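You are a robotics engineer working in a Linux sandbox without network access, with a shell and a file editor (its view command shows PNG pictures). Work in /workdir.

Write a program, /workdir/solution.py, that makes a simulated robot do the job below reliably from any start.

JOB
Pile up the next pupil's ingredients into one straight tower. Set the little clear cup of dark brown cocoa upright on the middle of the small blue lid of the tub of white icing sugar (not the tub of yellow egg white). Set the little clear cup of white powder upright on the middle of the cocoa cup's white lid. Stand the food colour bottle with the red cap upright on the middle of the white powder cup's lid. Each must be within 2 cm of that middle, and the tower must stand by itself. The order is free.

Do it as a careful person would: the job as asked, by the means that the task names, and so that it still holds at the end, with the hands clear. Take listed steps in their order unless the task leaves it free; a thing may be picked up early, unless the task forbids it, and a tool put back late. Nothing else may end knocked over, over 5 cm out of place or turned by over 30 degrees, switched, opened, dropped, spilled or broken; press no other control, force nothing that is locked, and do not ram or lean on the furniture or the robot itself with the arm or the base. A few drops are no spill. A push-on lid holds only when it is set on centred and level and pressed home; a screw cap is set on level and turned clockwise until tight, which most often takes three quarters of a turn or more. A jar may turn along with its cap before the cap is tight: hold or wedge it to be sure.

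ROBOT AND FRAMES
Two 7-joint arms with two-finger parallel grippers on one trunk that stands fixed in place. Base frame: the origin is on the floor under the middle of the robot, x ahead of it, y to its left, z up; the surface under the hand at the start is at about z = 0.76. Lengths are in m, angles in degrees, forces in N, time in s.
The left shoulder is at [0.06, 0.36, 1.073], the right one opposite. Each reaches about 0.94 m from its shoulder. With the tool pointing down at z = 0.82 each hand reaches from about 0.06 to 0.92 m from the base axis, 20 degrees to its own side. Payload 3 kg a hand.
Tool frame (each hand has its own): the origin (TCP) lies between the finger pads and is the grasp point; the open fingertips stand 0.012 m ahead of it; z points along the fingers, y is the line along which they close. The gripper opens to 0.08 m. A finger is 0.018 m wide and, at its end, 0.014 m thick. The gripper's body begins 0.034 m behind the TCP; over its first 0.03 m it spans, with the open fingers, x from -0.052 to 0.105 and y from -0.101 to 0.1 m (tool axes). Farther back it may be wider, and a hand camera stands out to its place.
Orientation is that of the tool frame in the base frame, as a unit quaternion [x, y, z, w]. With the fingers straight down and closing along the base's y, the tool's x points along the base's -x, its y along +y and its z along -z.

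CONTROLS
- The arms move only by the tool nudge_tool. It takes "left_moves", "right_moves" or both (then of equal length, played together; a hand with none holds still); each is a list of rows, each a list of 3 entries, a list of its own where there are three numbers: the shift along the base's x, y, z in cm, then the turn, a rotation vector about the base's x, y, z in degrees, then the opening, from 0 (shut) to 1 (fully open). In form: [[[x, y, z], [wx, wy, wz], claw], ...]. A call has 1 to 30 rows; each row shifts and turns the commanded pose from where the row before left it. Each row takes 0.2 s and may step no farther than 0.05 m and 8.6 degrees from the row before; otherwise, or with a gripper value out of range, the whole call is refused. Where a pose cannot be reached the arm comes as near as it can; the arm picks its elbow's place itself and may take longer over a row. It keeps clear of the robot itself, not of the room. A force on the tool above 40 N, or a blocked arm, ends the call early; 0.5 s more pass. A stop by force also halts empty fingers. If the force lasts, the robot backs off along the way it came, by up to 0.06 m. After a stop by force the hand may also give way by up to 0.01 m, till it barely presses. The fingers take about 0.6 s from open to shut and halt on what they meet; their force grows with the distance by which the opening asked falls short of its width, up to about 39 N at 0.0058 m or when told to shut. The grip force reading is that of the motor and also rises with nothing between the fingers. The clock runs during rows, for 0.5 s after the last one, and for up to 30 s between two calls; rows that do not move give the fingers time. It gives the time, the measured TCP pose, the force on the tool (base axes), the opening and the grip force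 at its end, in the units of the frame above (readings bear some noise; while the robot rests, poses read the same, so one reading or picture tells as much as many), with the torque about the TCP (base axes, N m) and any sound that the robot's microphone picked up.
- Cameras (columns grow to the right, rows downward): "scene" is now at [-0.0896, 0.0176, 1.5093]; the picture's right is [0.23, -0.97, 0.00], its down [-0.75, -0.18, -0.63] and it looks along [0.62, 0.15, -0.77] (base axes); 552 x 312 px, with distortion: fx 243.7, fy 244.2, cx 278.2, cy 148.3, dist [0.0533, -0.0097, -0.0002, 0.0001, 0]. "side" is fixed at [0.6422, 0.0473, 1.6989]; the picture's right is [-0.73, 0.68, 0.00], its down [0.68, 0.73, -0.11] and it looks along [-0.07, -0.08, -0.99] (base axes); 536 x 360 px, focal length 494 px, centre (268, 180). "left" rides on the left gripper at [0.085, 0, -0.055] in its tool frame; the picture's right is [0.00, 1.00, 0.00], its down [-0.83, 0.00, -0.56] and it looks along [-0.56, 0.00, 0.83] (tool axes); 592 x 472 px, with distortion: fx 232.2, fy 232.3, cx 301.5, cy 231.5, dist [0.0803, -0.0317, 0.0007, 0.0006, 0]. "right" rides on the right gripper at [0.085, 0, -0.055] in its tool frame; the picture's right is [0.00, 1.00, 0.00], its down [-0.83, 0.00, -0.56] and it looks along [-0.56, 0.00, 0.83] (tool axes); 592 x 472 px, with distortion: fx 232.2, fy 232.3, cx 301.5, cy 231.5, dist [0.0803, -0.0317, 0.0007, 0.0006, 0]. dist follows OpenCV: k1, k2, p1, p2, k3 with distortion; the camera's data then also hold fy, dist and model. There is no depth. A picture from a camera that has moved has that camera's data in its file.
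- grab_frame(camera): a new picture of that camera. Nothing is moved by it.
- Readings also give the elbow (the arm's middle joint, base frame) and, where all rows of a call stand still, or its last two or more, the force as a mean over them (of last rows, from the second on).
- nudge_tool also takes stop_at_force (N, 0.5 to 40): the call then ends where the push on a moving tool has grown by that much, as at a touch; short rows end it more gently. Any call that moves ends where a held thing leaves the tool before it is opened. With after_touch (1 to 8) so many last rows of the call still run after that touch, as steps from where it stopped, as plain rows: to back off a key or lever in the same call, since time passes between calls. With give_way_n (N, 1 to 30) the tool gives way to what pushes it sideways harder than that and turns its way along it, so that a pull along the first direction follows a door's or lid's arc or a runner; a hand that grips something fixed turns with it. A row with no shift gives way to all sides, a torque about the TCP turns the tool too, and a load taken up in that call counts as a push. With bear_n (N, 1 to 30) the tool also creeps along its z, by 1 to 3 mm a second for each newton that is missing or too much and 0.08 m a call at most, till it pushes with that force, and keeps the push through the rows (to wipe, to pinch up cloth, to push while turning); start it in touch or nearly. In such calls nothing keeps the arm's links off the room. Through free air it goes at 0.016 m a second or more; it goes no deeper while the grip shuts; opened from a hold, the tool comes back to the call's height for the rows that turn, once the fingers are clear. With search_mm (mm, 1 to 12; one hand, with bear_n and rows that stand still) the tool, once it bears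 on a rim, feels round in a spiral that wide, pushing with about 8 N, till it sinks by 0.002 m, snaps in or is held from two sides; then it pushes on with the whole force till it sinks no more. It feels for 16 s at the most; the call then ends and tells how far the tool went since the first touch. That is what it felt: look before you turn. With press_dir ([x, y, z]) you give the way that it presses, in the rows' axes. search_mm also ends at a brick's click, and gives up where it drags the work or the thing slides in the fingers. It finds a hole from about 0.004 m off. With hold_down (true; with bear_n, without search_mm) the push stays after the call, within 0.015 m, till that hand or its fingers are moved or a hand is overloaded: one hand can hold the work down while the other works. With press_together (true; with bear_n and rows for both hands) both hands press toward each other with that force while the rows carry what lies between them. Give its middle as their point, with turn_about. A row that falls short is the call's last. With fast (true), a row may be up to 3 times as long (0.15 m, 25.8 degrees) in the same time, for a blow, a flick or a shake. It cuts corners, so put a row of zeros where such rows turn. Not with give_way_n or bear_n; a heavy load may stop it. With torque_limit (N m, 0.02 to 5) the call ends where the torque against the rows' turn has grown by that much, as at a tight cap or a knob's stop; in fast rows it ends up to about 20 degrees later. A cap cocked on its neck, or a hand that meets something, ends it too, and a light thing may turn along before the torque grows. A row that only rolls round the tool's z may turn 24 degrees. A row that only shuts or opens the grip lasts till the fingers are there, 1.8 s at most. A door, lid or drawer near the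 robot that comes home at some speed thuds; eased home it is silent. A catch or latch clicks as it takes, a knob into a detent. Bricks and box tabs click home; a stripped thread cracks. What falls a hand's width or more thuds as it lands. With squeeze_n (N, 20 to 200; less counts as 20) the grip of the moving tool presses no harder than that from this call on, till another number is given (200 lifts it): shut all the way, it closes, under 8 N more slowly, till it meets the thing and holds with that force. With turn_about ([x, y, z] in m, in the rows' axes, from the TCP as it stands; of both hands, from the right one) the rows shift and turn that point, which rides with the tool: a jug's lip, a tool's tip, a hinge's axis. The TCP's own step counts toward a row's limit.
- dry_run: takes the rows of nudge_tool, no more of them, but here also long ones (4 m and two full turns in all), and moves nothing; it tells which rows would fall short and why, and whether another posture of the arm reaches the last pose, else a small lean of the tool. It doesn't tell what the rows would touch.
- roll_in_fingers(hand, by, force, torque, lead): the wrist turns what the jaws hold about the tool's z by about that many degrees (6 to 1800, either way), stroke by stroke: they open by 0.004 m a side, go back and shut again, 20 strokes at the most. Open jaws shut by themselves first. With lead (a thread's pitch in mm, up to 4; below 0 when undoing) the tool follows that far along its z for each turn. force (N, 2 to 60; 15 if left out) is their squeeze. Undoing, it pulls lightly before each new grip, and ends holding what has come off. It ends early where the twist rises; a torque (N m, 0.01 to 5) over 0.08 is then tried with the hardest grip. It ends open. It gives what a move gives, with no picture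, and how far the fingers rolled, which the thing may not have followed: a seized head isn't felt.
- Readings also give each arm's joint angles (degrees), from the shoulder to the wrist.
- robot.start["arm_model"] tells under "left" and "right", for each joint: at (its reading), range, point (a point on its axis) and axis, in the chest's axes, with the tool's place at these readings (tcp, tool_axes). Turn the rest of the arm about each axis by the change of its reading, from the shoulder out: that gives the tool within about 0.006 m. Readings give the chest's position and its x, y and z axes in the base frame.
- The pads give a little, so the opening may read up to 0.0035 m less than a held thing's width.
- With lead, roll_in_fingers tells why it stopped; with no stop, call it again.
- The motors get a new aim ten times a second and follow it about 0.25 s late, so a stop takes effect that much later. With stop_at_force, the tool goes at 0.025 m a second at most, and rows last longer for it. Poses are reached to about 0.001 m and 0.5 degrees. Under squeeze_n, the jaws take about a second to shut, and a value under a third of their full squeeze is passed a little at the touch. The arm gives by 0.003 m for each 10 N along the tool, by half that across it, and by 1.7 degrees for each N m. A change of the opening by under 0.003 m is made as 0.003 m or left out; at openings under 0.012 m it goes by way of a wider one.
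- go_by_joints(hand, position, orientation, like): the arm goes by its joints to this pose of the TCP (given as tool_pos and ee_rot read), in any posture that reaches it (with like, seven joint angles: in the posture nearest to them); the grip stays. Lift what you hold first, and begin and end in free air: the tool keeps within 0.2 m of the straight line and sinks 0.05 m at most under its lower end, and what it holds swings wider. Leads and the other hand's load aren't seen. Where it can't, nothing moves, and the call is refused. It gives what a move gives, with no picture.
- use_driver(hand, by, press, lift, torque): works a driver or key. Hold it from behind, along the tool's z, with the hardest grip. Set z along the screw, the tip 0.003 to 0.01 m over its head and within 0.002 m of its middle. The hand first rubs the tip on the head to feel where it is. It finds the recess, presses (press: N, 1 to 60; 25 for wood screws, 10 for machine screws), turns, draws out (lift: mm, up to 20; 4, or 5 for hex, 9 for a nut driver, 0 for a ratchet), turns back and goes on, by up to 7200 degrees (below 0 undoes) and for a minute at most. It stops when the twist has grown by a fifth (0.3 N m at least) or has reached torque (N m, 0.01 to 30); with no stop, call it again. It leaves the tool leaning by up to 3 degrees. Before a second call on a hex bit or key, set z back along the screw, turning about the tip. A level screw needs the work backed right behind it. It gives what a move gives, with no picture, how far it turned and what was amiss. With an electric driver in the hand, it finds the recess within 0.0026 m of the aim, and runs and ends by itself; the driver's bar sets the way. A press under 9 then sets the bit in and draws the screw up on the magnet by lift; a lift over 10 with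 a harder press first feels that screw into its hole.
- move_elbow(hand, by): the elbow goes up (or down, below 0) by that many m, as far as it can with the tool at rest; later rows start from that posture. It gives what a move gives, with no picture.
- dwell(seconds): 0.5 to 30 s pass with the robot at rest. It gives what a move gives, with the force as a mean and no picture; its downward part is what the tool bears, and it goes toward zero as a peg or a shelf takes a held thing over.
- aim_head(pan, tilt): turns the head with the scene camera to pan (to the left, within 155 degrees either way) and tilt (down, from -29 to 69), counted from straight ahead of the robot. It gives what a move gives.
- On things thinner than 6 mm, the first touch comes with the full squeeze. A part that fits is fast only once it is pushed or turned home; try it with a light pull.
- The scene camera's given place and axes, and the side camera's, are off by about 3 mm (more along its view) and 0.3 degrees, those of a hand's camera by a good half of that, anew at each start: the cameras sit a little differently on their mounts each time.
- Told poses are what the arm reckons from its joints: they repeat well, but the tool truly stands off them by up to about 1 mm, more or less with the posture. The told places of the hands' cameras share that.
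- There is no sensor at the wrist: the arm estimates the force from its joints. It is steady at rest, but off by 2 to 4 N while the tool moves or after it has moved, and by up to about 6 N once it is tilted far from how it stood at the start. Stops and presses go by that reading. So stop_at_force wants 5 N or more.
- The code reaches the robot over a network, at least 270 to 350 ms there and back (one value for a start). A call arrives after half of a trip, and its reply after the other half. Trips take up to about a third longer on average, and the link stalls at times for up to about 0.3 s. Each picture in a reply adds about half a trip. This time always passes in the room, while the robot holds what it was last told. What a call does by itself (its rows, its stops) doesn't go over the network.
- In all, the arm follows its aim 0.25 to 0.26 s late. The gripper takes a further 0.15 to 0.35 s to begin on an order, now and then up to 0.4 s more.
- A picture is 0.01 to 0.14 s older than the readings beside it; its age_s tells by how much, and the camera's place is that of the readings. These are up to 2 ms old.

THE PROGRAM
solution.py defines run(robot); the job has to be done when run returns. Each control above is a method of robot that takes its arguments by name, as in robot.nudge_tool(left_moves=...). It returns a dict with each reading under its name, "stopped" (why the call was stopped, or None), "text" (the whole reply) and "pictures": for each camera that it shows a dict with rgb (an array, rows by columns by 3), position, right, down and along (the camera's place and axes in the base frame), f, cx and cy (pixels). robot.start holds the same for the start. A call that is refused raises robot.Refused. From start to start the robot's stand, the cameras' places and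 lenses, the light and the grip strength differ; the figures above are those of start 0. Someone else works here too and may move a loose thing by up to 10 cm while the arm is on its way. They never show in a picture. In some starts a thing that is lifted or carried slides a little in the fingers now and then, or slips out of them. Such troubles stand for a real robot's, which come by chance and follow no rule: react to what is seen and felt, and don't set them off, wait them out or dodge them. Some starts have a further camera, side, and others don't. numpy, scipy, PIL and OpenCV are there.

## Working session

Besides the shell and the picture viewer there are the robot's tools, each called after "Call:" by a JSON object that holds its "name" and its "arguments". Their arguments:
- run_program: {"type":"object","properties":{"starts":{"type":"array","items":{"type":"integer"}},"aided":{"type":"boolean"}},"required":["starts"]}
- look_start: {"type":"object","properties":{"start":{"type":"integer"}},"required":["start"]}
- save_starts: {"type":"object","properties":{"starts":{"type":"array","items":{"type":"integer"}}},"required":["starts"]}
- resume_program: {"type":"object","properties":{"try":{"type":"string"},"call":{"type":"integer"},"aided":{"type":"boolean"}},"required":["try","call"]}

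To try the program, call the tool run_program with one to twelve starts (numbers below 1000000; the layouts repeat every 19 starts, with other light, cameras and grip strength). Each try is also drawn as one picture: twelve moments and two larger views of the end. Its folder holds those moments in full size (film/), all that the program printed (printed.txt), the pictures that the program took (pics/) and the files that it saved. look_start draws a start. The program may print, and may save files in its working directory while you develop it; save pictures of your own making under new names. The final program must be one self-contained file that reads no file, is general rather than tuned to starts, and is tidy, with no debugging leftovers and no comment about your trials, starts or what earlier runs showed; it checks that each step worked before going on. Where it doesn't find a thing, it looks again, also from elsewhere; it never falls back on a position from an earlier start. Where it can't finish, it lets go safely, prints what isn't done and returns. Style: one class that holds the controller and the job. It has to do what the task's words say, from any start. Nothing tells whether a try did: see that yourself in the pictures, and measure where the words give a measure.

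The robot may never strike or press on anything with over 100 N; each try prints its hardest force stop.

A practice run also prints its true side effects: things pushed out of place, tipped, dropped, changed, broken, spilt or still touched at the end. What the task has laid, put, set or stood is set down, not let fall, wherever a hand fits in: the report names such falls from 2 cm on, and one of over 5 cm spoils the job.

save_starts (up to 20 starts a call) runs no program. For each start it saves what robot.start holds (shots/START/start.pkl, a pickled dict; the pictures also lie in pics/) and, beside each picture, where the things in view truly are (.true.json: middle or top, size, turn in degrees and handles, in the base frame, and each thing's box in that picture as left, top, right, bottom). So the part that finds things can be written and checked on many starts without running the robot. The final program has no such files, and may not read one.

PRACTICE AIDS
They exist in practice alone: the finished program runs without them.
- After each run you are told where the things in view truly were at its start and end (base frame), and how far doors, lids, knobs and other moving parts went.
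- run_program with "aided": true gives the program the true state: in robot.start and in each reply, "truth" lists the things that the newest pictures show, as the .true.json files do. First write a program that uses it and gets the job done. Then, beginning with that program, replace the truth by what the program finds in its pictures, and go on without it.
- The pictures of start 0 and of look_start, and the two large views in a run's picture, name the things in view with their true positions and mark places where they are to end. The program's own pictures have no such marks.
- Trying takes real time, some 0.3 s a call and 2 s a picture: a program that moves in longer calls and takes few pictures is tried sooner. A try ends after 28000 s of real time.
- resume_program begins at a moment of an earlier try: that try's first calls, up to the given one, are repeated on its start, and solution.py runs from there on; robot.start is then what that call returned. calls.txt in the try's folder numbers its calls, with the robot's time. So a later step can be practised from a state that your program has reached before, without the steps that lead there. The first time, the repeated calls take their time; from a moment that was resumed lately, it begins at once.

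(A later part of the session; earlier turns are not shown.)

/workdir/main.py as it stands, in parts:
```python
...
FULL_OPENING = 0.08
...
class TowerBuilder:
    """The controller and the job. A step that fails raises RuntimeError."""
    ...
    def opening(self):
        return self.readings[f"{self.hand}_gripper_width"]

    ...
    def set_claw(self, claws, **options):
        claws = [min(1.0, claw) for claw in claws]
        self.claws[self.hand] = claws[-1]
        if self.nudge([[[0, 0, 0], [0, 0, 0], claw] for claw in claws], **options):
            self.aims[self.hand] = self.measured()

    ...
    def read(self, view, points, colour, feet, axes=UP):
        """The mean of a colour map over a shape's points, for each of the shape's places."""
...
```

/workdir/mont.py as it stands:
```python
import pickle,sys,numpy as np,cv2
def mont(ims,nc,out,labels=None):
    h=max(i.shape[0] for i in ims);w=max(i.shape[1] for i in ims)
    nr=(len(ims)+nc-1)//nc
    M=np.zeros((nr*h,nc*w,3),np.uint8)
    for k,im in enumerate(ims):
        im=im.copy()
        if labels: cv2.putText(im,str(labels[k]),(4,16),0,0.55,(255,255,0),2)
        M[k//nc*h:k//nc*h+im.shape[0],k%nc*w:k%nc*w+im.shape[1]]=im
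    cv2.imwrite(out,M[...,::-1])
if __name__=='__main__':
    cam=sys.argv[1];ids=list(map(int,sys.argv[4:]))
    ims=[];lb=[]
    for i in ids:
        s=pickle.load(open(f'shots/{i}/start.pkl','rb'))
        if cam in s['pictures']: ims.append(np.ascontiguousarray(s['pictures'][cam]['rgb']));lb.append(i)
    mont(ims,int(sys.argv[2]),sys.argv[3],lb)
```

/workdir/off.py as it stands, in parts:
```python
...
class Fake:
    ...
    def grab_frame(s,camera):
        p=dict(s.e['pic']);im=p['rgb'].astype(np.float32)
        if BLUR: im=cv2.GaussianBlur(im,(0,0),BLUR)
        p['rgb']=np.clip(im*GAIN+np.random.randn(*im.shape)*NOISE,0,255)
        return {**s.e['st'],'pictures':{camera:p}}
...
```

```bash
cd /workdir && grep -n "" runs/006_start200/dev.log | sed -n 20,140p | cut -c1-200
```

```text
20:[23.2] nudge (0.00s) right n=6 {} -> [ 0.3895 -0.3891  1.0804  0.3438  0.0003  0.1146] w 0.0801 g 0.1 F [-1.7, -0.9, -2.3] 
21:[25.4] nudge (0.00s) left n=7 {} -> [ 0.3895  0.1195  1.0797  0.     -0.      0.2292] w 0.0801 g 0.1 F [-1.2, -0.1, -0.3] 
22:[28.0] nudge (0.00s) left n=9 {} -> [  0.7455   0.12     0.9303 -19.1848  10.0188  -0.0529] w 0.0801 g 0.0 F [-0.4, 0.0, 0.1] 
23:[28.0] look (0.07s) pic 4 left at [  0.7455   0.12     0.9303 -19.1848  10.0188  -0.0529]
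24:[28.0] find (0.01s) CUP near [0.8017 0.1    0.76  ] 0.024: 0.78 [0.8   0.102 0.76 ]
25:[28.0] choose (0.01s) [  0.8      0.102    0.7778 -79.221   20.       0.    ]
26:[31.6] nudge (0.00s) left n=9 {} -> [  0.8002   0.1025   0.899  -79.2835  20.0491   0.0017] w 0.0801 g 0.2 F [0.0, -0.5, 1.9] 
27:[33.0] nudge (0.00s) left n=3 {} -> [  0.8002   0.1022   0.8254 -79.2069  20.0338  -0.0118] w 0.0801 g 0.0 F [-1.0, -1.2, 1.4] 
28:[33.0] look (0.06s) pic 5 left at [  0.8002   0.1022   0.8254 -79.2069  20.0338  -0.0118]
29:[33.0] find (0.00s) CUP near [0.8   0.102 0.76 ] 0.012: 0.92 [0.8017 0.1013 0.76  ]
30:[34.6] nudge (0.00s) left n=1 {} -> [  0.8022   0.1011   0.8244 -79.2097  19.8749   0.0041] w 0.0801 g 0.1 F [-0.5, -1.3, 1.4] 
31:[37.5] nudge (0.00s) left n=8 {'stop_at_force': 8} -> [  0.8024   0.1006   0.7774 -79.2097  19.8749   0.0041] w 0.0801 g 0.1 F [0.1, -0.8, 0.9] 
32:[39.8] nudge (0.00s) left n=1 {'squeeze_n': 20} -> [  0.8025   0.1007   0.7776 -79.2069  20.0338  -0.0118] w 0.0493 g 19.5 F [0.0, -0.9, 1.1] 
33:[41.4] nudge (0.00s) left n=4 {} -> [  0.8021   0.1011   0.7928 -79.2097  19.8749   0.0041] w 0.0493 g 19.0 F [-0.7, -1.4, 0.1] 
34:[41.4] check_hold (0.00s) slide 0.0000 w 0.0493 F 19.0
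35:[43.8] nudge (0.00s) left n=8 {} -> [  0.8018   0.1007   0.8984 -79.1935  19.9468  -0.0883] w 0.0493 g 19.8 F [-0.8, -0.6, -0.7] 
36:[43.8] check_hold (0.00s) slide 0.0000 w 0.0493 F 19.8
37:[43.8] choose (0.00s) [  0.62     0.0477   0.8368 -44.1475  20.       0.    ]
38:[46.7] nudge (0.00s) left n=8 {} -> [  0.6204   0.0476   0.8994 -44.1396  20.1991  -0.1422] w 0.0493 g 19.4 F [0.3, -1.0, -0.3] 
39:[46.7] look (0.07s) pic 6 left at [  0.6204   0.0476   0.8994 -44.1396  20.1991  -0.1422]
40:[46.7] check_hold (0.00s) slide 0.0000 w 0.0493 F 19.4
41:[46.7] find (0.02s) TUB near [0.62   0.0477 0.76  ] 0.12: 1.00 [0.6207 0.0517 0.76  ]
42:[48.3] nudge (0.00s) left n=1 {} -> [  0.6211   0.0513   0.8988 -44.0867  20.0759  -0.1952] w 0.0493 g 19.8 F [-0.5, -0.8, -1.0] 
43:[51.9] nudge (0.00s) left n=14 {'stop_at_force': 8} -> [  0.6211   0.0514   0.8433 -44.0867  20.0759  -0.1952] w 0.0493 g 19.8 F [0.3, -0.7, 0.3] 
44:[55.1] nudge (0.00s) left n=19 {'stop_at_force': 5} -> [  0.6211   0.0513   0.8361 -44.1064  20.0336  -0.0839] w 0.0493 g 19.4 F [-0.4, -1.1, 1.6] stopped in row 12 (left hand): the force on the to
45:[57.4] nudge (0.00s) left n=3 {} -> [  0.6212   0.0513   0.8361 -44.1064  20.0336  -0.0839] w 0.0542 g 0.0 F [-0.2, -1.1, 1.4] 
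46:[59.2] nudge (0.00s) left n=3 {} -> [  0.6209   0.0521   0.8363 -44.0867  20.0759  -0.1952] w 0.0801 g 0.0 F [-0.2, -1.1, 1.7] 
47:[61.0] nudge (0.00s) left n=5 {} -> [  0.6215   0.0517   0.9021 -44.0867  20.0759  -0.1952] w 0.0801 g 0.0 F [0.9, -0.9, -1.0] 
48:[63.2] nudge (0.00s) left n=7 {} -> [ 0.3897  0.0517  1.0798  0.1146  0.4584 -0.0005] w 0.0801 g 0.1 F [0.2, 0.9, -0.6] 
49:[66.4] nudge (0.00s) left n=8 {} -> [ 0.3911  0.3893  1.0795 -0.0002  0.2292  0.1146] w 0.0801 g 0.0 F [-0.5, -0.2, 1.5] 
50:[68.6] nudge (0.00s) right n=7 {} -> [ 0.3894 -0.0792  1.0805  0.2288 -0.1153 -0.3435] w 0.0801 g 0.0 F [-0.8, -1.1, -0.9] 
51:[71.0] nudge (0.00s) right n=4 {} -> [ 0.5592 -0.0795  1.071  10.2126  0.1039 -0.1243] w 0.0801 g 0.1 F [-2.7, -2.3, -2.9] 
52:[71.0] look (0.07s) pic 7 right at [ 0.5592 -0.0795  1.071  10.2126  0.1039 -0.1243]
53:[71.0] find (0.05s) TUB near [0.64 0.   0.76] 0.44: 0.84 [0.6237 0.052  0.76  ]
54:[74.4] nudge (0.00s) right n=6 {} -> [ 0.6608  0.0788  0.9042 36.266  -5.0015 -0.5344] w 0.0801 g 0.0 F [-0.4, -0.3, -2.4] 
55:[74.4] look (0.06s) pic 8 right at [ 0.6608  0.0788  0.9042 36.266  -5.0015 -0.5344]
56:[74.4] find (0.00s) TUB near [0.6237 0.052  0.76  ] 0.03: 1.00 [0.6244 0.0533 0.76  ]
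57:[74.4] find (0.01s) CUP near [0.6244 0.0533 0.819 ] 0.036: 0.99 [0.6247 0.0526 0.819 ]
58:[74.4] check_tower (0.07s) done 1 laid 1 offsets [ 0.      0.      0.0003 -0.0007  0.      0.      0.      0.    ]
59:[74.4] find (0.07s) CUP near [0.64 0.   0.76] 0.44: 0.53 [ 0.82  -0.052  0.76 ]
60:[76.8] nudge (0.00s) right n=5 {} -> [ 0.7654 -0.074   0.9314 22.2168  9.6953 -0.0335] w 0.0801 g 0.0 F [-1.8, -0.3, -1.5] 
61:[76.8] look (0.06s) pic 9 right at [ 0.7654 -0.074   0.9314 22.2168  9.6953 -0.0335]
62:[76.8] find (0.01s) CUP near [ 0.82  -0.052  0.76 ] 0.024: 0.82 [ 0.8206 -0.0514  0.76  ]
63:[76.8] choose (0.01s) [ 0.8206 -0.0514  0.7778 22.084  20.      0.    ]
64:[79.7] nudge (0.00s) right n=2 {} -> [ 0.821  -0.0514  0.9034 22.293  20.1519 -0.2158] w 0.0801 g 0.1 F [-1.0, -0.6, -1.1] 
65:[81.3] nudge (0.00s) right n=3 {} -> [ 0.8208 -0.0506  0.8258 22.293  20.1519 -0.2158] w 0.0801 g 0.1 F [-2.4, -1.1, 0.2] 
66:[81.3] look (0.06s) pic 10 right at [ 0.8208 -0.0506  0.8258 22.293  20.1519 -0.2158]
67:[81.3] find (0.00s) CUP near [ 0.8206 -0.0514  0.76  ] 0.012: 0.93 [ 0.8189 -0.0518  0.76  ]
68:[82.8] nudge (0.00s) right n=1 {} -> [ 0.8189 -0.0517  0.8258 22.293  20.1519 -0.2158] w 0.0801 g 0.0 F [-3.4, -1.4, -0.5] 
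69:[85.6] nudge (0.00s) right n=8 {'stop_at_force': 8} -> [ 0.8193 -0.0513  0.7783 22.293  20.1519 -0.2158] w 0.0801 g 0.2 F [-1.3, -1.8, -3.0] 
70:[88.0] nudge (0.00s) right n=1 {'squeeze_n': 20} -> [ 0.8193 -0.0514  0.7784 22.293  20.1519 -0.2158] w 0.0497 g 18.7 F [-1.2, -1.7, -3.0] 
71:[89.6] nudge (0.00s) right n=4 {} -> [ 0.8192 -0.0515  0.7938 22.293  20.1519 -0.2158] w 0.0497 g 18.7 F [-1.4, 0.1, -3.0] 
72:[89.6] check_hold (0.00s) slide 0.0000 w 0.0497 F 18.7
73:[92.0] nudge (0.00s) right n=8 {} -> [ 0.8188 -0.0519  0.9013 22.293  20.1519 -0.2158] w 0.0497 g 17.9 F [-1.2, 0.8, -0.7] 
74:[92.0] check_hold (0.00s) slide 0.0000 w 0.0497 F 17.9
75:[92.0] choose (0.00s) [ 0.6247  0.0526  0.8668 36.2146 20.      0.    ]
76:[95.1] nudge (0.00s) right n=9 {} -> [ 0.6246  0.0528  0.9023 36.3736 19.7779 -0.3181] w 0.0497 g 18.2 F [-1.5, -0.3, -2.0] 
77:[95.1] look (0.07s) pic 11 right at [ 0.6246  0.0528  0.9023 36.3736 19.7779 -0.3181]
78:[95.1] check_hold (0.00s) slide 0.0000 w 0.0497 F 18.2
79:[95.1] find (0.01s) TUB near [0.6244 0.0533 0.76  ] 0.12: 0.72 [0.6247 0.0533 0.76  ]
80:[96.7] nudge (0.00s) right n=1 {} -> [ 0.6249  0.0526  0.9023 36.3736 19.7779 -0.3181] w 0.0493 g 18.2 F [-1.8, -0.5, -1.7] 
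81:[98.9] nudge (0.00s) right n=7 {'stop_at_force': 8} -> [ 0.6253  0.0529  0.8753 36.3605 19.9204 -0.2416] w 0.0497 g 18.0 F [-3.5, -0.2, -0.6] 
82:[102.2] nudge (0.00s) right n=19 {'stop_at_force': 5} -> [ 0.6248  0.0534  0.8675 36.3736 19.7779 -0.3181] w 0.0497 g 17.9 F [-1.5, -0.9, 0.6] stopped in row 12 (right hand): the force on the t
83:[103.8] nudge (0.00s) right n=3 {} -> [ 0.6248  0.0533  0.8675 36.3736 19.7779 -0.3181] w 0.0546 g 0.0 F [-1.5, -0.9, -0.4] 
84:[105.5] nudge (0.00s) right n=3 {} -> [ 0.6249  0.0533  0.8676 36.3736 19.7779 -0.3181] w 0.0794 g 0.0 F [-1.6, -1.0, -0.3] 
85:[107.3] nudge (0.00s) right n=5 {} -> [ 0.6254  0.0526  0.9313 36.3667 19.6707 -0.2806] w 0.0794 g 0.1 F [-2.8, -2.8, -1.8] 
86:[109.9] nudge (0.00s) right n=5 {} -> [ 0.5602 -0.0802  1.0697 10.0979  0.2485  0.2081] w 0.0794 g 0.0 F [-2.7, -0.3, -0.5] 
87:[109.9] look (0.07s) pic 12 right at [ 0.5602 -0.0802  1.0697 10.0979  0.2485  0.2081]
88:[109.9] find (0.05s) TUB near [0.64 0.   0.76] 0.44: 0.74 [0.6237 0.0523 0.76  ]
89:[113.2] nudge (0.00s) right n=6 {} -> [ 0.661   0.0778  0.9328 36.1449 -4.8202  0.0057] w 0.0794 g 0.1 F [-0.7, -1.3, -1.9] 
90:[113.2] look (0.07s) pic 13 right at [ 0.661   0.0778  0.9328 36.1449 -4.8202  0.0057]
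91:[113.2] find (0.00s) TUB near [0.6237 0.0523 0.76  ] 0.03: 0.67 [0.6253 0.0533 0.76  ]
92:[113.2] find (0.01s) CUP near [0.6253 0.0533 0.819 ] 0.036: 
93:[113.2] find (0.01s) CUP near [0.6256 0.0526 0.849 ] 0.036: 0.89 [0.6229 0.0589 0.849 ]
94:[113.2] check_tower (0.10s) done 2 laid 2 offsets [ 0.      0.      0.0003 -0.0007 -0.0024  0.0056  0.      0.    ]
95:[113.2] find (0.05s) BOTTLE near [0.64 0.   0.76] 0.44: 0.61 [ 0.6507 -0.1217  0.76  ]
96:[113.2] find_lying (0.15s) 
97:[116.0] nudge (0.00s) right n=6 {} -> [ 0.5958 -0.1461  0.9864 22.0705 10.2327  0.3424] w 0.0794 g 0.0 F [-0.8, -1.3, -1.9] 
98:[116.0] look (0.08s) pic 14 right at [ 0.5958 -0.1461  0.9864 22.0705 10.2327  0.3424]
99:[116.0] find (0.00s) BOTTLE near [ 0.6507 -0.1217  0.76  ] 0.024: 0.70 [ 0.6507 -0.1217  0.76  ]
100:[116.0] choose (0.01s) [ 0.6507 -0.1217  0.838  36.9701  0.      0.    ]
101:[118.3] nudge (0.00s) right n=3 {} -> [ 0.6514 -0.1228  0.9326 37.1959  0.0365  0.1086] w 0.0794 g 0.0 F [-2.1, -2.3, -0.7] 
102:[119.6] nudge (0.00s) right n=2 {} -> [ 0.6509 -0.1234  0.8823 37.0872  0.1451  0.0722] w 0.0794 g 0.0 F [-0.7, -1.1, 0.2] 
103:[119.6] look (0.07s) pic 15 right at [ 0.6509 -0.1234  0.8823 37.0872  0.1451  0.0722]
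104:[119.6] find (0.00s) BOTTLE near [ 0.6507 -0.1217  0.76  ] 0.012: 0.75 [ 0.6507 -0.1217  0.76  ]
105:[121.9] nudge (0.00s) right n=1 {} -> [ 0.6511 -0.1222  0.8804 37.0872  0.1451  0.0722] w 0.0794 g 0.0 F [-1.4, -1.4, -2.5] 
106:[124.5] nudge (0.00s) right n=8 {'stop_at_force': 8} -> [ 0.6511 -0.1221  0.8372 37.0872  0.1451  0.0722] w 0.0794 g 0.1 F [-0.5, -0.8, 0.9] 
107:[126.3] nudge (0.00s) right n=1 {'squeeze_n': 35} -> [ 0.6508 -0.1218  0.8373 37.0872  0.1451  0.0722] w 0.0189 g 32.5 F [-0.9, -0.8, 1.0] 
108:[126.3] look (0.07s) pic 16 right at [ 0.6508 -0.1218  0.8373 37.0872  0.1451  0.0722]
109:[128.5] nudge (0.00s) right n=4 {} -> [ 0.6506 -0.1223  0.852  37.0873  0.0364  0.1087] w 0.0189 g 33.0 F [-0.9, 0.7, -3.3] 
110:[128.5] look (0.07s) pic 17 right at [ 0.6506 -0.1223  0.852  37.0873  0.0364  0.1087]
111:[128.5] check_hold (0.07s) slide -0.0005 w 0.0189 F 33.0
112:[131.8] nudge (0.00s) right n=10 {} -> [ 0.6508 -0.1226  0.9911 37.0873  0.0364  0.1087] w 0.0189 g 33.3 F [-1.8, -0.6, -0.5] 
113:[131.8] look (0.07s) pic 18 right at [ 0.6508 -0.1226  0.9911 37.0873  0.0364  0.1087]
114:[131.8] check_hold (0.07s) slide 0.0000 w 0.0189 F 33.3
115:[131.8] choose (0.00s) [ 0.6229  0.0589  0.957  36.1711  0.      0.    ]
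116:[135.2] nudge (0.00s) right n=8 {} -> [ 0.6234  0.0583  0.9905 36.4714  0.1088 -0.0359] w 0.0189 g 33.1 F [-2.5, -2.7, -1.3] 
117:[135.2] look (0.06s) pic 19 right at [ 0.6234  0.0583  0.9905 36.4714  0.1088 -0.0359]
118:[135.2] check_hold (0.00s) slide -0.0005 w 0.0189 F 33.1
119:[135.2] find (0.01s) TUB near [0.6253 0.0533 0.76  ] 0.12: 0.70 [0.625  0.0527 0.76  ]
120:[136.7] nudge (0.00s) right n=1 {} -> [ 0.6232  0.0586  0.9908 36.0002  0.109  -0.0354] w 0.0189 g 33.0 F [-1.7, -1.2, -1.1] 
121:[139.0] nudge (0.00s) right n=7 {'stop_at_force': 8} -> [ 0.6227  0.0581  0.9639 36.0002  0.109  -0.0354] w 0.0189 g 33.5 F [-0.6, -3.3, -2.2] 
122:[142.2] nudge (0.01s) right n=19 {'stop_at_force': 5} -> [ 0.6233  0.0584  0.9566 36.0002  0.109  -0.0354] w 0.0189 g 32.7 F [-2.1, -2.2, 1.0] stopped in row 12 (right hand): the force on the t
123:[144.4] nudge (0.00s) right n=3 {} -> [ 0.6224  0.0583  0.9567 36.0003  0.218  -0.0708] w 0.0238 g 0.0 F [-1.9, -0.9, -0.4] 
124:[146.6] nudge (0.00s) right n=3 {} -> [ 0.6224  0.0583  0.9567 36.0003  0.218  -0.0708] w 0.0798 g 0.1 F [-1.9, -1.0, -0.4] 
125:[148.4] nudge (0.00s) right n=5 {} -> [ 0.6227  0.0585  1.0179 36.0003  0.218  -0.0708] w 0.0798 g 0.1 F [-2.2, -0.1, 0.2] 
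126:[150.1] nudge (0.00s) right n=4 {} -> [ 0.5596 -0.0807  1.0691 10.2122  0.1345  0.2181] w 0.0798 g 0.0 F [-1.3, 0.0, -1.6] 
127:[150.1] look (0.07s) pic 20 right at [ 0.5596 -0.0807  1.0691 10.2122  0.1345  0.2181]
128:[150.1] find (0.04s) TUB near [0.64 0.   0.76] 0.44: 0.75 [0.6237 0.0517 0.76  ]
129:[152.5] nudge (0.00s) right n=4 {} -> [ 0.6071  0.0402  1.0179 36.6188 -4.9273  0.0617] w 0.0798 g 0.0 F [-1.7, -1.9, -1.9] 
130:[152.5] look (0.06s) pic 21 right at [ 0.6071  0.0402  1.0179 36.6188 -4.9273  0.0617]
131:[152.5] find (0.00s) TUB near [0.6237 0.0517 0.76  ] 0.03: 0.73 [0.6244 0.053  0.76  ]
132:[152.5] find (0.01s) CUP near [0.6244 0.053  0.819 ] 0.036: 
133:[152.5] find (0.01s) CUP near [0.6247 0.0523 0.849 ] 0.036: 
134:[152.5] find (0.00s) BOTTLE near [0.622  0.0586 0.879 ] 0.036: 0.88 [0.6233 0.0586 0.879 ]
135:[152.5] check_tower (0.10s) done 3 laid 3 offsets [ 0.      0.      0.0003 -0.0007 -0.0024  0.0056 -0.0011  0.0056]
136:[155.1] nudge (0.00s) right n=6 {} -> [ 0.3891  0.0388  1.0796 -0.1153  0.3435  0.2295] w 0.0798 g 0.0 F [-0.7, -0.4, -0.8] 
137:[157.9] nudge (0.00s) right n=10 {} -> [ 0.3883 -0.3898  1.0791  0.3432  0.1163  0.5726] w 0.0798 g 0.1 F [-3.1, 0.8, 0.4] 
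```

```bash
cd /workdir && cat > exp1.py <<'EOF'


def run(robot):
    b = TowerBuilder(robot)
    claw = b.opening() / FULL_OPENING
    b.claws["right"] = 0
    def rep(tag):
        r = robot.grab_frame(camera="right")
        t = [x for x in r.get("truth", []) if "bottle" in x.get("name", "") and "red" in x.get("name", "") or "tartar" in x.get("name", "")]
        print(tag, r["right_gripper_width"], r["right_tool_pos"], [(x.get("middle"), x.get("tilt")) for x in t])
    b.set_claw([claw + 0.02, claw + 0.02, claw + 0.06]); rep("a")
    robot.dwell(seconds=0.5); rep("a2")
    b.set_claw([claw + 0.18, claw + 0.3, 1.0]); rep("b")
    robot.dwell(seconds=1); rep("c")
EOF
cat main.py exp1.py > solution.py; python - <<'EOF'
import json,glob
f=sorted(glob.glob('/workdir/shots/0/pics/*right*.true.json'))[0]
d=json.load(open(f))
print(json.dumps(d)[:900])
EOF
```

```text
{"time_s": 0.0, "things": [{"name": "cocoa portion cup", "centre": [0.75, 0.05, 0.774], "size": [0.052, 0.05, 0.028], "yaw": -90.0, "tilt": 0, "foot_top_z": [0.76, 0.788], "box": [512, 219, 544, 242]}, {"name": "small blue lid", "centre": [0.57, 0.0, 0.818], "size": [0.109, 0.109, 0.008], "yaw": -90.0, "tilt": 0, "foot_top_z": [0.814, 0.821], "box": [547, 73, 653, 173]}, {"name": "cream of tartar portion cup", "centre": [0.77, -0.1, 0.774], "size": [0.052, 0.05, 0.028], "yaw": -90.0, "tilt": 0, "foot_top_z": [0.76, 0.788], "box": [423, 229, 448, 246]}, {"name": "white lid", "centre": [0.75, 0.05, 0.789], "size": [0.06, 0.06, 0.005], "yaw": -90.0, "tilt": 0, "foot_top_z": [0.786, 0.791], "box": [519, 224, 560, 252]}, {"name": "red food colour bottle", "centre": [0.6, -0.17, 0.801], "size": [0.032, 0.032, 0.083], "yaw": -90.0, "tilt": 0, "foot_top_z": [0.76, 0.843], "box": [412, 131, 457, 
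```

Call:
{"name": "resume_program", "arguments": {"try": "006_start203", "call": 85, "aided": true}}

```text
start 203: the program crashed; ended at 140 s after 2 calls; force stops 0; side effects: colour red/cap is still touched; picture: runs/007_start203/film.png
truly, at the start (base frame, m): cocoa portion cup middle [0.7, 0.1, 0.774], turned -90.0 degrees; small blue lid middle [0.52, 0.05, 0.818], turned -90.0 degrees; cream of tartar portion cup middle [0.72, -0.05, 0.774], turned -90.0 degrees; white lid middle [0.7, 0.1, 0.789], turned -90.0 degrees; red food colour bottle middle [0.55, -0.12, 0.801], turned -90.0 degrees; white lid middle [0.72, -0.05, 0.789], turned -90.0 degrees; dial middle [0.62, -0.27, 0.808], turned to 0.0 degrees (shut 0.0, open 355.0); lid middle [0.55, -0.12, 0.838], turned -90.0 degrees; lid middle [0.74, -0.305, 0.838], turned -82.0 degrees; kitchen timer middle [0.62, -0.27, 0.777], turned -100.0 degrees; lid middle [0.8, -0.25, 0.838], turned -74.0 degrees; green food colour bottle middle [0.74, -0.305, 0.801], turned -82.0 degrees; lid middle [0.8, -0.305, 0.838], turned -66.0 degrees; clamshell lid middle [0.633, 0.425, 1.026], turned to 180.0 degrees (shut 0.0, open 180.0); blue food colour bottle middle [0.8, -0.25, 0.801], turned -74.0 degrees; yellow food colour bottle middle [0.8, -0.305, 0.801], turned -66.0 degrees
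truly, at the end (base frame, m): cocoa portion cup middle [0.52, 0.05, 0.833], turned -131.0 degrees; small blue lid middle [0.52, 0.05, 0.818], turned -90.0 degrees; cream of tartar portion cup middle [0.521, 0.051, 0.863], turned -74.0 degrees; white lid middle [0.52, 0.05, 0.847], turned -131.0 degrees; red food colour bottle middle [0.521, 0.052, 0.922], turned -90.0 degrees; white lid middle [0.521, 0.051, 0.878], turned -74.0 degrees; lid middle [0.52, 0.053, 0.959], turned -90.0 degrees; icing sugar tub middle [0.52, 0.05, 0.788], turned -90.0 degrees; clamshell lid middle [0.633, 0.425, 1.026], turned to 180.0 degrees (shut 0.0, open 180.0); paper gift bag middle [0.64, 0.431, 0.894]; piping template sheet middle [0.657, 0.434, 0.897], its own corners [[0.622, 0.517, 0.76], [0.689, 0.35, 0.76], [0.681, 0.347, 1.036], [0.613, 0.514, 1.036]], 15% lying open; dial middle [0.62, -0.27, 0.808], turned to 0.0 degrees (shut 0.0, open 355.0); kitchen timer middle [0.62, -0.27, 0.777], turned -100.0 degrees; black handled spatula middle [0.86, 0.183, 0.766], turned -87.0 degrees; lid middle [0.8, -0.25, 0.838], turned -74.0 degrees; lid middle [0.74, -0.305, 0.838], turned -82.0 degrees
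truly, parts that move: dial turns from 0 (shut) to 355 (open) degrees: 0 at the start, 0 to 0 on the way, 0 at the end; clamshell lid turns from 0 (shut) to 180 (open) degrees: 180 at the start, 180 to 180 on the way, 180 at the end; kitchen scale tare button slides from 0 (shut) to 2 (open) mm: -0 at the start, -0 to -0 on the way, -0 at the end; white mixer whisk turns from 0 (shut) to 360 (open) degrees: 0 at the start, 0 to 0 on the way, 0 at the end
Traceback (most recent call last):
  File "solution.py", line 657, in run
    b.set_claw([claw + 0.02, claw + 0.02, claw + 0.06]); rep("a")
                                                         ~~~^^^^^
  File "solution.py", line 656, in rep
    print(tag, r["right_gripper_width"], r["right_tool_pos"], [(x.get("middle"), x.get("tilt")) for x in t])
               ~^^^^^^^^^^^^^^^^^^^^^^^
KeyError: 'right_gripper_width'
```

```bash
cd /workdir && cat > exp1.py <<'EOF'


def run(robot):
    b = TowerBuilder(robot)
    claw = b.opening() / FULL_OPENING
    b.claws["right"] = 0
    def rep(tag):
        r = robot.grab_frame(camera="right")
        T = r.get("truth", [])
        T = T.get("things", T) if isinstance(T, dict) else T
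        t = [x for x in T if x["name"] in ("red food colour bottle", "cream of tartar portion cup", "lid") and x["centre"][2] > 0.85]
        print(tag, b.opening(), b.readings["right_tool_pos"], b.readings["right_grasp_force"], [(x["centre"], x.get("tilt")) for x in t])
    rep("0")
    b.set_claw([claw + 0.02, claw + 0.02, claw + 0.06]); rep("a")
    robot.dwell(seconds=2); rep("a2")
    b.set_claw([claw + 0.10]); rep("b1")
    b.set_claw([claw + 0.14]); rep("b2")
    b.set_claw([claw + 0.18]); rep("b3")
    b.set_claw([claw + 0.24]); rep("b4")
    b.set_claw([claw + 0.3]); rep("b5")
    b.set_claw([claw + 0.4]); rep("b6")
    b.set_claw([1.0]); rep("c")
EOF
cat main.py exp1.py > solution.py
```

```text
(no output)
```

Call:
{"name": "resume_program", "arguments": {"try": "006_start203", "call": 85, "aided": true}}

```text
start 203: the program ran to its end; ended at 158 s after 19 calls; force stops 0; side effects: none; picture: runs/008_start203/film.png
truly, at the start (base frame, m): cocoa portion cup middle [0.7, 0.1, 0.774], turned -90.0 degrees; small blue lid middle [0.52, 0.05, 0.818], turned -90.0 degrees; cream of tartar portion cup middle [0.72, -0.05, 0.774], turned -90.0 degrees; white lid middle [0.7, 0.1, 0.789], turned -90.0 degrees; red food colour bottle middle [0.55, -0.12, 0.801], turned -90.0 degrees; white lid middle [0.72, -0.05, 0.789], turned -90.0 degrees; dial middle [0.62, -0.27, 0.808], turned to 0.0 degrees (shut 0.0, open 355.0); lid middle [0.55, -0.12, 0.838], turned -90.0 degrees; lid middle [0.74, -0.305, 0.838], turned -82.0 degrees; kitchen timer middle [0.62, -0.27, 0.777], turned -100.0 degrees; lid middle [0.8, -0.25, 0.838], turned -74.0 degrees; green food colour bottle middle [0.74, -0.305, 0.801], turned -82.0 degrees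; lid middle [0.8, -0.305, 0.838], turned -66.0 degrees; clamshell lid middle [0.633, 0.425, 1.026], turned to 180.0 degrees (shut 0.0, open 180.0); blue food colour bottle middle [0.8, -0.25, 0.801], turned -74.0 degrees; yellow food colour bottle middle [0.8, -0.305, 0.801], turned -66.0 degrees
truly, at the end (base frame, m): cocoa portion cup middle [0.519, 0.05, 0.833], turned -131.0 degrees; small blue lid middle [0.52, 0.05, 0.818], turned -90.0 degrees; cream of tartar portion cup middle [0.517, 0.056, 0.864], turned -72.0 degrees; white lid middle [0.519, 0.05, 0.848], turned -131.0 degrees; red food colour bottle middle [0.508, 0.068, 0.921], turned -90.0 degrees; white lid middle [0.517, 0.056, 0.878], turned -72.0 degrees; lid middle [0.508, 0.068, 0.958], turned -90.0 degrees; icing sugar tub middle [0.52, 0.05, 0.788], turned -90.0 degrees; clamshell lid middle [0.633, 0.425, 1.026], turned to 180.0 degrees (shut 0.0, open 180.0); paper gift bag middle [0.64, 0.431, 0.894]; piping template sheet middle [0.657, 0.434, 0.897], its own corners [[0.622, 0.517, 0.76], [0.689, 0.35, 0.76], [0.681, 0.347, 1.036], [0.613, 0.514, 1.036]], 15% lying open; dial middle [0.62, -0.27, 0.808], turned to 0.0 degrees (shut 0.0, open 355.0); kitchen timer middle [0.62, -0.27, 0.777], turned -100.0 degrees; black handled spatula middle [0.86, 0.183, 0.766], turned -87.0 degrees; lid middle [0.8, -0.25, 0.838], turned -74.0 degrees; lid middle [0.74, -0.305, 0.838], turned -82.0 degrees
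truly, parts that move: dial turns from 0 (shut) to 355 (open) degrees: 0 at the start, 0 to 0 on the way, 0 at the end; clamshell lid turns from 0 (shut) to 180 (open) degrees: 180 at the start, 180 to 180 on the way, 180 at the end
0 0.0188 [0.5195, 0.0497, 0.9576] 33.4 [([0.521, 0.051, 0.863], 0), ([0.522, 0.052, 0.921], 1), ([0.521, 0.052, 0.958], 1)]
a 0.0238 [0.5194, 0.0492, 0.9576] 0.2 [([0.521, 0.051, 0.863], 0), ([0.521, 0.052, 0.922], 3), ([0.52, 0.053, 0.959], 3)]
a2 0.0238 [0.5194, 0.0492, 0.9576] 0.2 [([0.521, 0.051, 0.863], 0), ([0.521, 0.052, 0.922], 3), ([0.52, 0.053, 0.959], 3)]
b1 0.0268 [0.5194, 0.0493, 0.9573] 0.0 [([0.521, 0.051, 0.863], 1), ([0.521, 0.053, 0.921], 4), ([0.519, 0.054, 0.958], 4)]
b2 0.0298 [0.5194, 0.0493, 0.9575] 0.0 [([0.521, 0.051, 0.863], 1), ([0.52, 0.053, 0.922], 5), ([0.518, 0.055, 0.959], 5)]
b3 0.0328 [0.5194, 0.0493, 0.9576] 0.0 [([0.521, 0.051, 0.864], 1), ([0.52, 0.053, 0.922], 6), ([0.517, 0.056, 0.959], 6)]
b4 0.0378 [0.5194, 0.0493, 0.9576] 0.0 [([0.521, 0.051, 0.864], 1), ([0.518, 0.055, 0.922], 7), ([0.515, 0.058, 0.959], 7)]
b5 0.0428 [0.5194, 0.0493, 0.9576] 0.1 [([0.52, 0.051, 0.864], 1), ([0.516, 0.057, 0.922], 6), ([0.514, 0.06, 0.959], 6)]
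b6 0.0508 [0.5194, 0.0493, 0.9576] 0.0 [([0.52, 0.052, 0.864], 2), ([0.513, 0.061, 0.922], 5), ([0.511, 0.063, 0.959], 5)]
c 0.0798 [0.5194, 0.0493, 0.9575] 0.0 [([0.517, 0.056, 0.864], 1), ([0.508, 0.068, 0.921], 0), ([0.507, 0.068, 0.958], 0)]
```

```bash
cd /workdir && ls runs/008_start203/pics | grep png | tr '\n' ' '; python - <<'EOF'
import json,glob,cv2,numpy as np
from mont import mont
f=sorted(glob.glob('/workdir/shots/0/pics/*right*.true.json'))[0]
d=json.load(open(f))
for t in d['things']:
    if t['name'] in('lid','red food colour bottle','white lid','cocoa portion cup','icing sugar tub','small blue lid'): print(t)
fs=sorted(glob.glob('runs/008_start203/pics/*_right.png'))[1:]
ims=[cv2.resize(cv2.imread(f)[...,::-1][170:370,200:400],None,fx=2,fy=2,interpolation=cv2.INTER_CUBIC) for f in fs]
ims=[ims[i] for i in (0,1,4,6,8,9)]
mont(ims,3,'v/rel.png',['0','a','b2','b4','b6','c'])
EOF
grep -n "def release" -A14 aided1.py; grep -n "squeeze" aided1.py
```

```text
109_right.png 111_right.png 114_right.png 116_right.png 118_right.png 120_right.png 123_right.png 125_right.png 127_right.png 129_right.png {'name': 'cocoa portion cup', 'centre': [0.75, 0.05, 0.774], 'size': [0.052, 0.05, 0.028], 'yaw': -90.0, 'tilt': 0, 'foot_top_z': [0.76, 0.788], 'box': [512, 219, 544, 242]}
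{'name': 'small blue lid', 'centre': [0.57, 0.0, 0.818], 'size': [0.109, 0.109, 0.008], 'yaw': -90.0, 'tilt': 0, 'foot_top_z': [0.814, 0.821], 'box': [547, 73, 653, 173]}
{'name': 'white lid', 'centre': [0.75, 0.05, 0.789], 'size': [0.06, 0.06, 0.005], 'yaw': -90.0, 'tilt': 0, 'foot_top_z': [0.786, 0.791], 'box': [519, 224, 560, 252]}
{'name': 'red food colour bottle', 'centre': [0.6, -0.17, 0.801], 'size': [0.032, 0.032, 0.083], 'yaw': -90.0, 'tilt': 0, 'foot_top_z': [0.76, 0.843], 'box': [412, 131, 457, 167]}
{'name': 'white lid', 'centre': [0.77, -0.1, 0.789], 'size': [0.06, 0.06, 0.005], 'yaw': -90.0, 'tilt': 0, 'foot_top_z': [0.786, 0.791], 'box': [425, 233, 461, 261]}
{'name': 'lid', 'centre': [0.6, -0.17, 0.838], 'size': [0.02, 0.02, 0.016], 'yaw': -90.0, 'tilt': 0, 'foot_top_z': [0.83, 0.846], 'box': [440, 149, 465, 170]}
{'name': 'lid', 'centre': [0.79, -0.355, 0.838], 'size': [0.02, 0.02, 0.016], 'yaw': -82.0, 'tilt': 0, 'foot_top_z': [0.83, 0.846], 'box': [291, 267, 303, 282]}
{'name': 'lid', 'centre': [0.85, -0.355, 0.838], 'size': [0.02, 0.02, 0.016], 'yaw': -66.0, 'tilt': 0, 'foot_top_z': [0.83, 0.846], 'box': [292, 292, 302, 306]}
69:        w0=x.grip(h,[0],'grip',squeeze_n=20)[h+'_gripper_width']Traceback (most recent call last):
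  File "<stdin>", line 9, in <module>
IndexError: list index out of range
```

View /workdir/v/rel.png

```text
The path /workdir/v/rel.png does not exist. Please provide a valid path.
```

```bash
cd /workdir && python - <<'EOF'
import json,glob,cv2,numpy as np
from mont import mont
fs=sorted(glob.glob('runs/008_start203/pics/*_right.png'))
ims=[cv2.resize(cv2.imread(f)[...,::-1][170:370,200:400],None,fx=2,fy=2,interpolation=cv2.INTER_CUBIC) for f in fs]
ims=[ims[i] for i in (0,1,4,6,8,9)]
mont(ims,3,'v/rel.png',['0','a','b2','b4','b6','c'])
EOF
sed -n 60,100p aided1.py; python - <<'EOF'
import glob,pickle
for d in sorted(glob.glob('/workdir/runs/00[345]_start*')):
    print(d, open(d+'/printed.txt').read()[-400:].replace('\n',' | '))
EOF
```

```text
        tilt=float(np.clip((d-.765)/.0035,0,20));R=ori(yaw,tilt);print(name,h,yaw,tilt)
        if attempt==0 or x.pose(h)[0][2]>.95:
            x.go(h,[*(c[:2]-.06*u),.76+ht+.14],R);x.pic(h,name+':A')
            if np.linalg.norm(c-x.T[name]['centre'])>.02: continue
        x.go(h,[*c[:2],.76+ht+.035],R);x.pic(h,name+':B')
        if np.linalg.norm(c-x.T[name]['centre'])>.004: x.go(h,[*c[:2],.97],R);continue
        x.go(h,[*c[:2],.76+gz],R,step=.006,stop_at_force=8);x.pic(h,name+':D')
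        if np.linalg.norm(c-x.T[name]['centre'])>.004: x.go(h,[*c[:2],.97],R);continue
        x.held=name
        w0=x.grip(h,[0],'grip',squeeze_n=20)[h+'_gripper_width']
        def lost(rep): return rep['stopped'] or rep[h+'_grasp_force']<8 or rep[h+'_gripper_width']<w0-.004
        rep=x.go(h,[*c[:2],.76+gz+.015],R,step=.005,tag='lift');x.pic(h,name+':F')
        if lost(rep):
            x.grip(h,[1],'open');x.held=None;continue
        zc=max(top,.846 if name!=BO else 0)+gz+.03
        rep=x.go(h,[*c[:2],zc],R,step=.025,tag='rise')
        tub=np.array(x.T[TU]['centre'])
        if not lost(rep): rep=x.go(h,[*tub[:2],zc],R,step=.025,tag='carry')
        x.pic(h,name+':H')
        if lost(rep):
            x.grip(h,[1],'open');x.held=None;x.go(h,[*x.pose(h)[0][:2],1.02],R);x.pic(h,'lost');continue
        for k in range(2):
            tub=np.array(x.T[TU]['centre']);t=x.T[name];p=x.pose(h)[0];off=p[:2]-t['centre'][:2];hz=p[2]-t['foot_top_z'][0]
            if k==0: x.go(h,[*(tub[:2]+off),top+hz+.008],R,step=.015,tag='near');x.pic(h,name+':I')
        rep=x.go(h,[*(tub[:2]+off),top+hz-.006],R,step=.001,stop_at_force=5,tag='touch')
        w=rep[h+'_gripper_width']/.08
        x.grip(h,[w+.02,w+.02,w+.06],'ease');x.grip(h,[min(1,w+.18),min(1,w+.3)],'open')
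        p=x.pose(h)[0]
        x.go(h,[*p[:2],top+ht+.04],R,step=.015,tag='up');x.held=None;x.pic(h,name+':K')
        x.claw[h]=1;top+=ht
        x.go(h,[*(p[:2]-.03*u),max(1.0,top+.08)],R);x.pic(h,name+':L')
        print('RESULT',name,x.T[name]['centre'],x.T[name]['tilt'],x.T[TU]['centre'])
        break
/workdir/runs/003_start2 [0.653, -0.1134, 0.847] F [-2.0, -3.6, 27.1] w 0.0189 g 23.1 t 252.0 None [0.651, -0.113, 0.801] tilt 1 yaw -78.0 z [0.76, 0.843] |  open [0.6535, -0.113, 0.8473] F [1.2, -1.2, 0.8] w 0.0796 g 0.0 t 255.1 None [0.652, -0.113, 0.801] tilt 0 yaw -78.0 z [0.76, 0.843] |  up   [0.6465, -0.1155, 0.8667] F [0.9, -0.7, -0.1] w 0.0796 g 0.1 t 256.8 None [0.652, -0.113, 0.801] tilt 0 yaw -78.0 z [0.76, 0.843] | 
/workdir/runs/004_start100 el [  0.   1. -37.] tilt 0 foot 0.88  | open r 104.7 [0.5197, 0.0501, 0.9585] F [-0.1, 0.6, -0.5] w 0.0433 0.2 rel [  0.   1. -37.] tilt 0 foot 0.88  | up r 106.4 [0.5193, 0.0498, 1.0043] F [-1.8, 0.9, -1.2] w 0.0433 0.0 rel [  1.   1. -83.] tilt 0 foot 0.88  | go r 108.7 [0.4926, 0.0365, 1.0441] F [-0.8, 0.8, -0.3] w 0.0801 0.0   | RESULT red food colour bottle [0.52, 0.051, 0.921] 0 [0.52, 0.05, 0.818] | 
/workdir/runs/004_start101 .1 rel [  0.   1. -38.] tilt 0 foot 0.88  | open r 107.0 [0.6185, 0.0495, 0.9587] F [0.0, 0.8, 1.7] w 0.0433 0.1 rel [  0.   1. -38.] tilt 0 foot 0.88  | up r 108.6 [0.6185, 0.0492, 1.0046] F [0.1, 0.1, -0.1] w 0.0433 0.0 rel [  0.   1. -84.] tilt 0 foot 0.88  | go r 110.5 [0.5909, 0.0373, 1.0433] F [1.3, -0.6, 0.4] w 0.0802 0.0   | RESULT red food colour bottle [0.619, 0.05, 0.921] 0 [0.62, 0.05, 0.818] | 
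/workdir/runs/004_start102 0.0 rel [ -0.   1. -37.] tilt 0 foot 0.88  | open r 108.7 [0.5701, 0.0488, 0.9584] F [-0.6, 1.0, 0.5] w 0.0433 0.1 rel [ -0.   1. -37.] tilt 0 foot 0.88  | up r 110.3 [0.5701, 0.0484, 1.0046] F [-0.7, 0.9, 0.1] w 0.0433 0.1 rel [ -0.   2. -84.] tilt 0 foot 0.88  | go r 112.3 [0.5421, 0.0366, 1.0433] F [-0.8, 0.9, -0.2] w 0.08 0.2   | RESULT red food colour bottle [0.57, 0.05, 0.921] 0 [0.57, 0.05, 0.818] | 
/workdir/runs/004_start103  0.0 rel [ -1.  -0. -37.] tilt 0 foot 0.88  | open r 136.9 [0.5705, 0.0001, 0.9585] F [0.6, 0.2, -0.8] w 0.0432 0.0 rel [ -1.  -0. -37.] tilt 0 foot 0.88  | up r 138.5 [0.5699, -0.0002, 1.0046] F [0.0, 2.5, -0.3] w 0.0432 0.0 rel [  0.   0. -84.] tilt 0 foot 0.88  | go r 140.7 [0.5416, -0.0093, 1.0439] F [1.0, 0.5, -0.9] w 0.08 0.1   | RESULT red food colour bottle [0.57, 0.0, 0.921] 0 [0.57, 0.0, 0.818] | 
/workdir/runs/004_start104 2 rel [ -1.   0. -51.] tilt 0 foot 0.88  | open r 106.5 [0.5207, 0.0499, 0.9721] F [0.0, -1.3, 0.6] w 0.0428 0.2 rel [ -1.   0. -51.] tilt 0 foot 0.88  | up r 108.0 [0.5205, 0.0497, 1.0034] F [0.7, -1.6, -0.4] w 0.0428 0.1 rel [ -0.   0. -82.] tilt 0 foot 0.88  | go r 110.4 [0.4935, 0.0366, 1.0444] F [0.7, -0.6, 0.5] w 0.0798 0.1   | RESULT red food colour bottle [0.52, 0.05, 0.921] 0 [0.52, 0.05, 0.818] | 
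/workdir/runs/004_start105  rel [ -0.   1. -38.] tilt 0 foot 0.88  | open r 108.3 [0.6194, 0.0488, 0.9592] F [1.8, -0.8, -2.1] w 0.0433 0.0 rel [ -0.   1. -38.] tilt 0 foot 0.88  | up r 110.0 [0.6191, 0.049, 1.0039] F [2.0, -0.8, 0.3] w 0.0433 0.0 rel [ -0.   1. -83.] tilt 0 foot 0.88  | go r 112.4 [0.5916, 0.0376, 1.044] F [-0.7, -0.7, -1.9] w 0.0799 0.1   | RESULT red food colour bottle [0.619, 0.05, 0.921] 0 [0.62, 0.05, 0.818] | 
/workdir/runs/004_start106 .0 rel [ -0.   1. -38.] tilt 0 foot 0.88  | open r 99.3 [0.5703, 0.0496, 0.9588] F [1.0, 2.2, 0.3] w 0.0433 0.2 rel [ -0.   1. -38.] tilt 0 foot 0.88  | up r 100.9 [0.5702, 0.0491, 1.0045] F [0.1, 1.3, -0.6] w 0.0433 0.0 rel [ -0.   2. -83.] tilt 0 foot 0.88  | go r 103.3 [0.5438, 0.0378, 1.0445] F [-1.6, 1.0, -1.5] w 0.0801 0.1   | RESULT red food colour bottle [0.57, 0.051, 0.921] 0 [0.57, 0.05, 0.818] | 
/workdir/runs/004_start107 rel [  0.   0. -38.] tilt 0 foot 0.88  | open r 105.4 [0.5689, -0.0004, 0.9592] F [0.2, -1.3, -2.5] w 0.0432 0.0 rel [  0.   0. -38.] tilt 0 foot 0.88  | up r 107.1 [0.569, -0.0006, 1.0049] F [1.2, -1.6, -1.8] w 0.0432 0.0 rel [  0.   1. -84.] tilt 0 foot 0.88  | go r 108.9 [0.5408, -0.0105, 1.0438] F [0.4, 0.1, -0.7] w 0.0801 0.0   | RESULT red food colour bottle [0.569, 0.0, 0.921] 0 [0.57, 0.0, 0.818] | 
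/workdir/runs/005_start103 done | 
/workdir/runs/005_start104 done | 
/workdir/runs/005_start2 done | 
```

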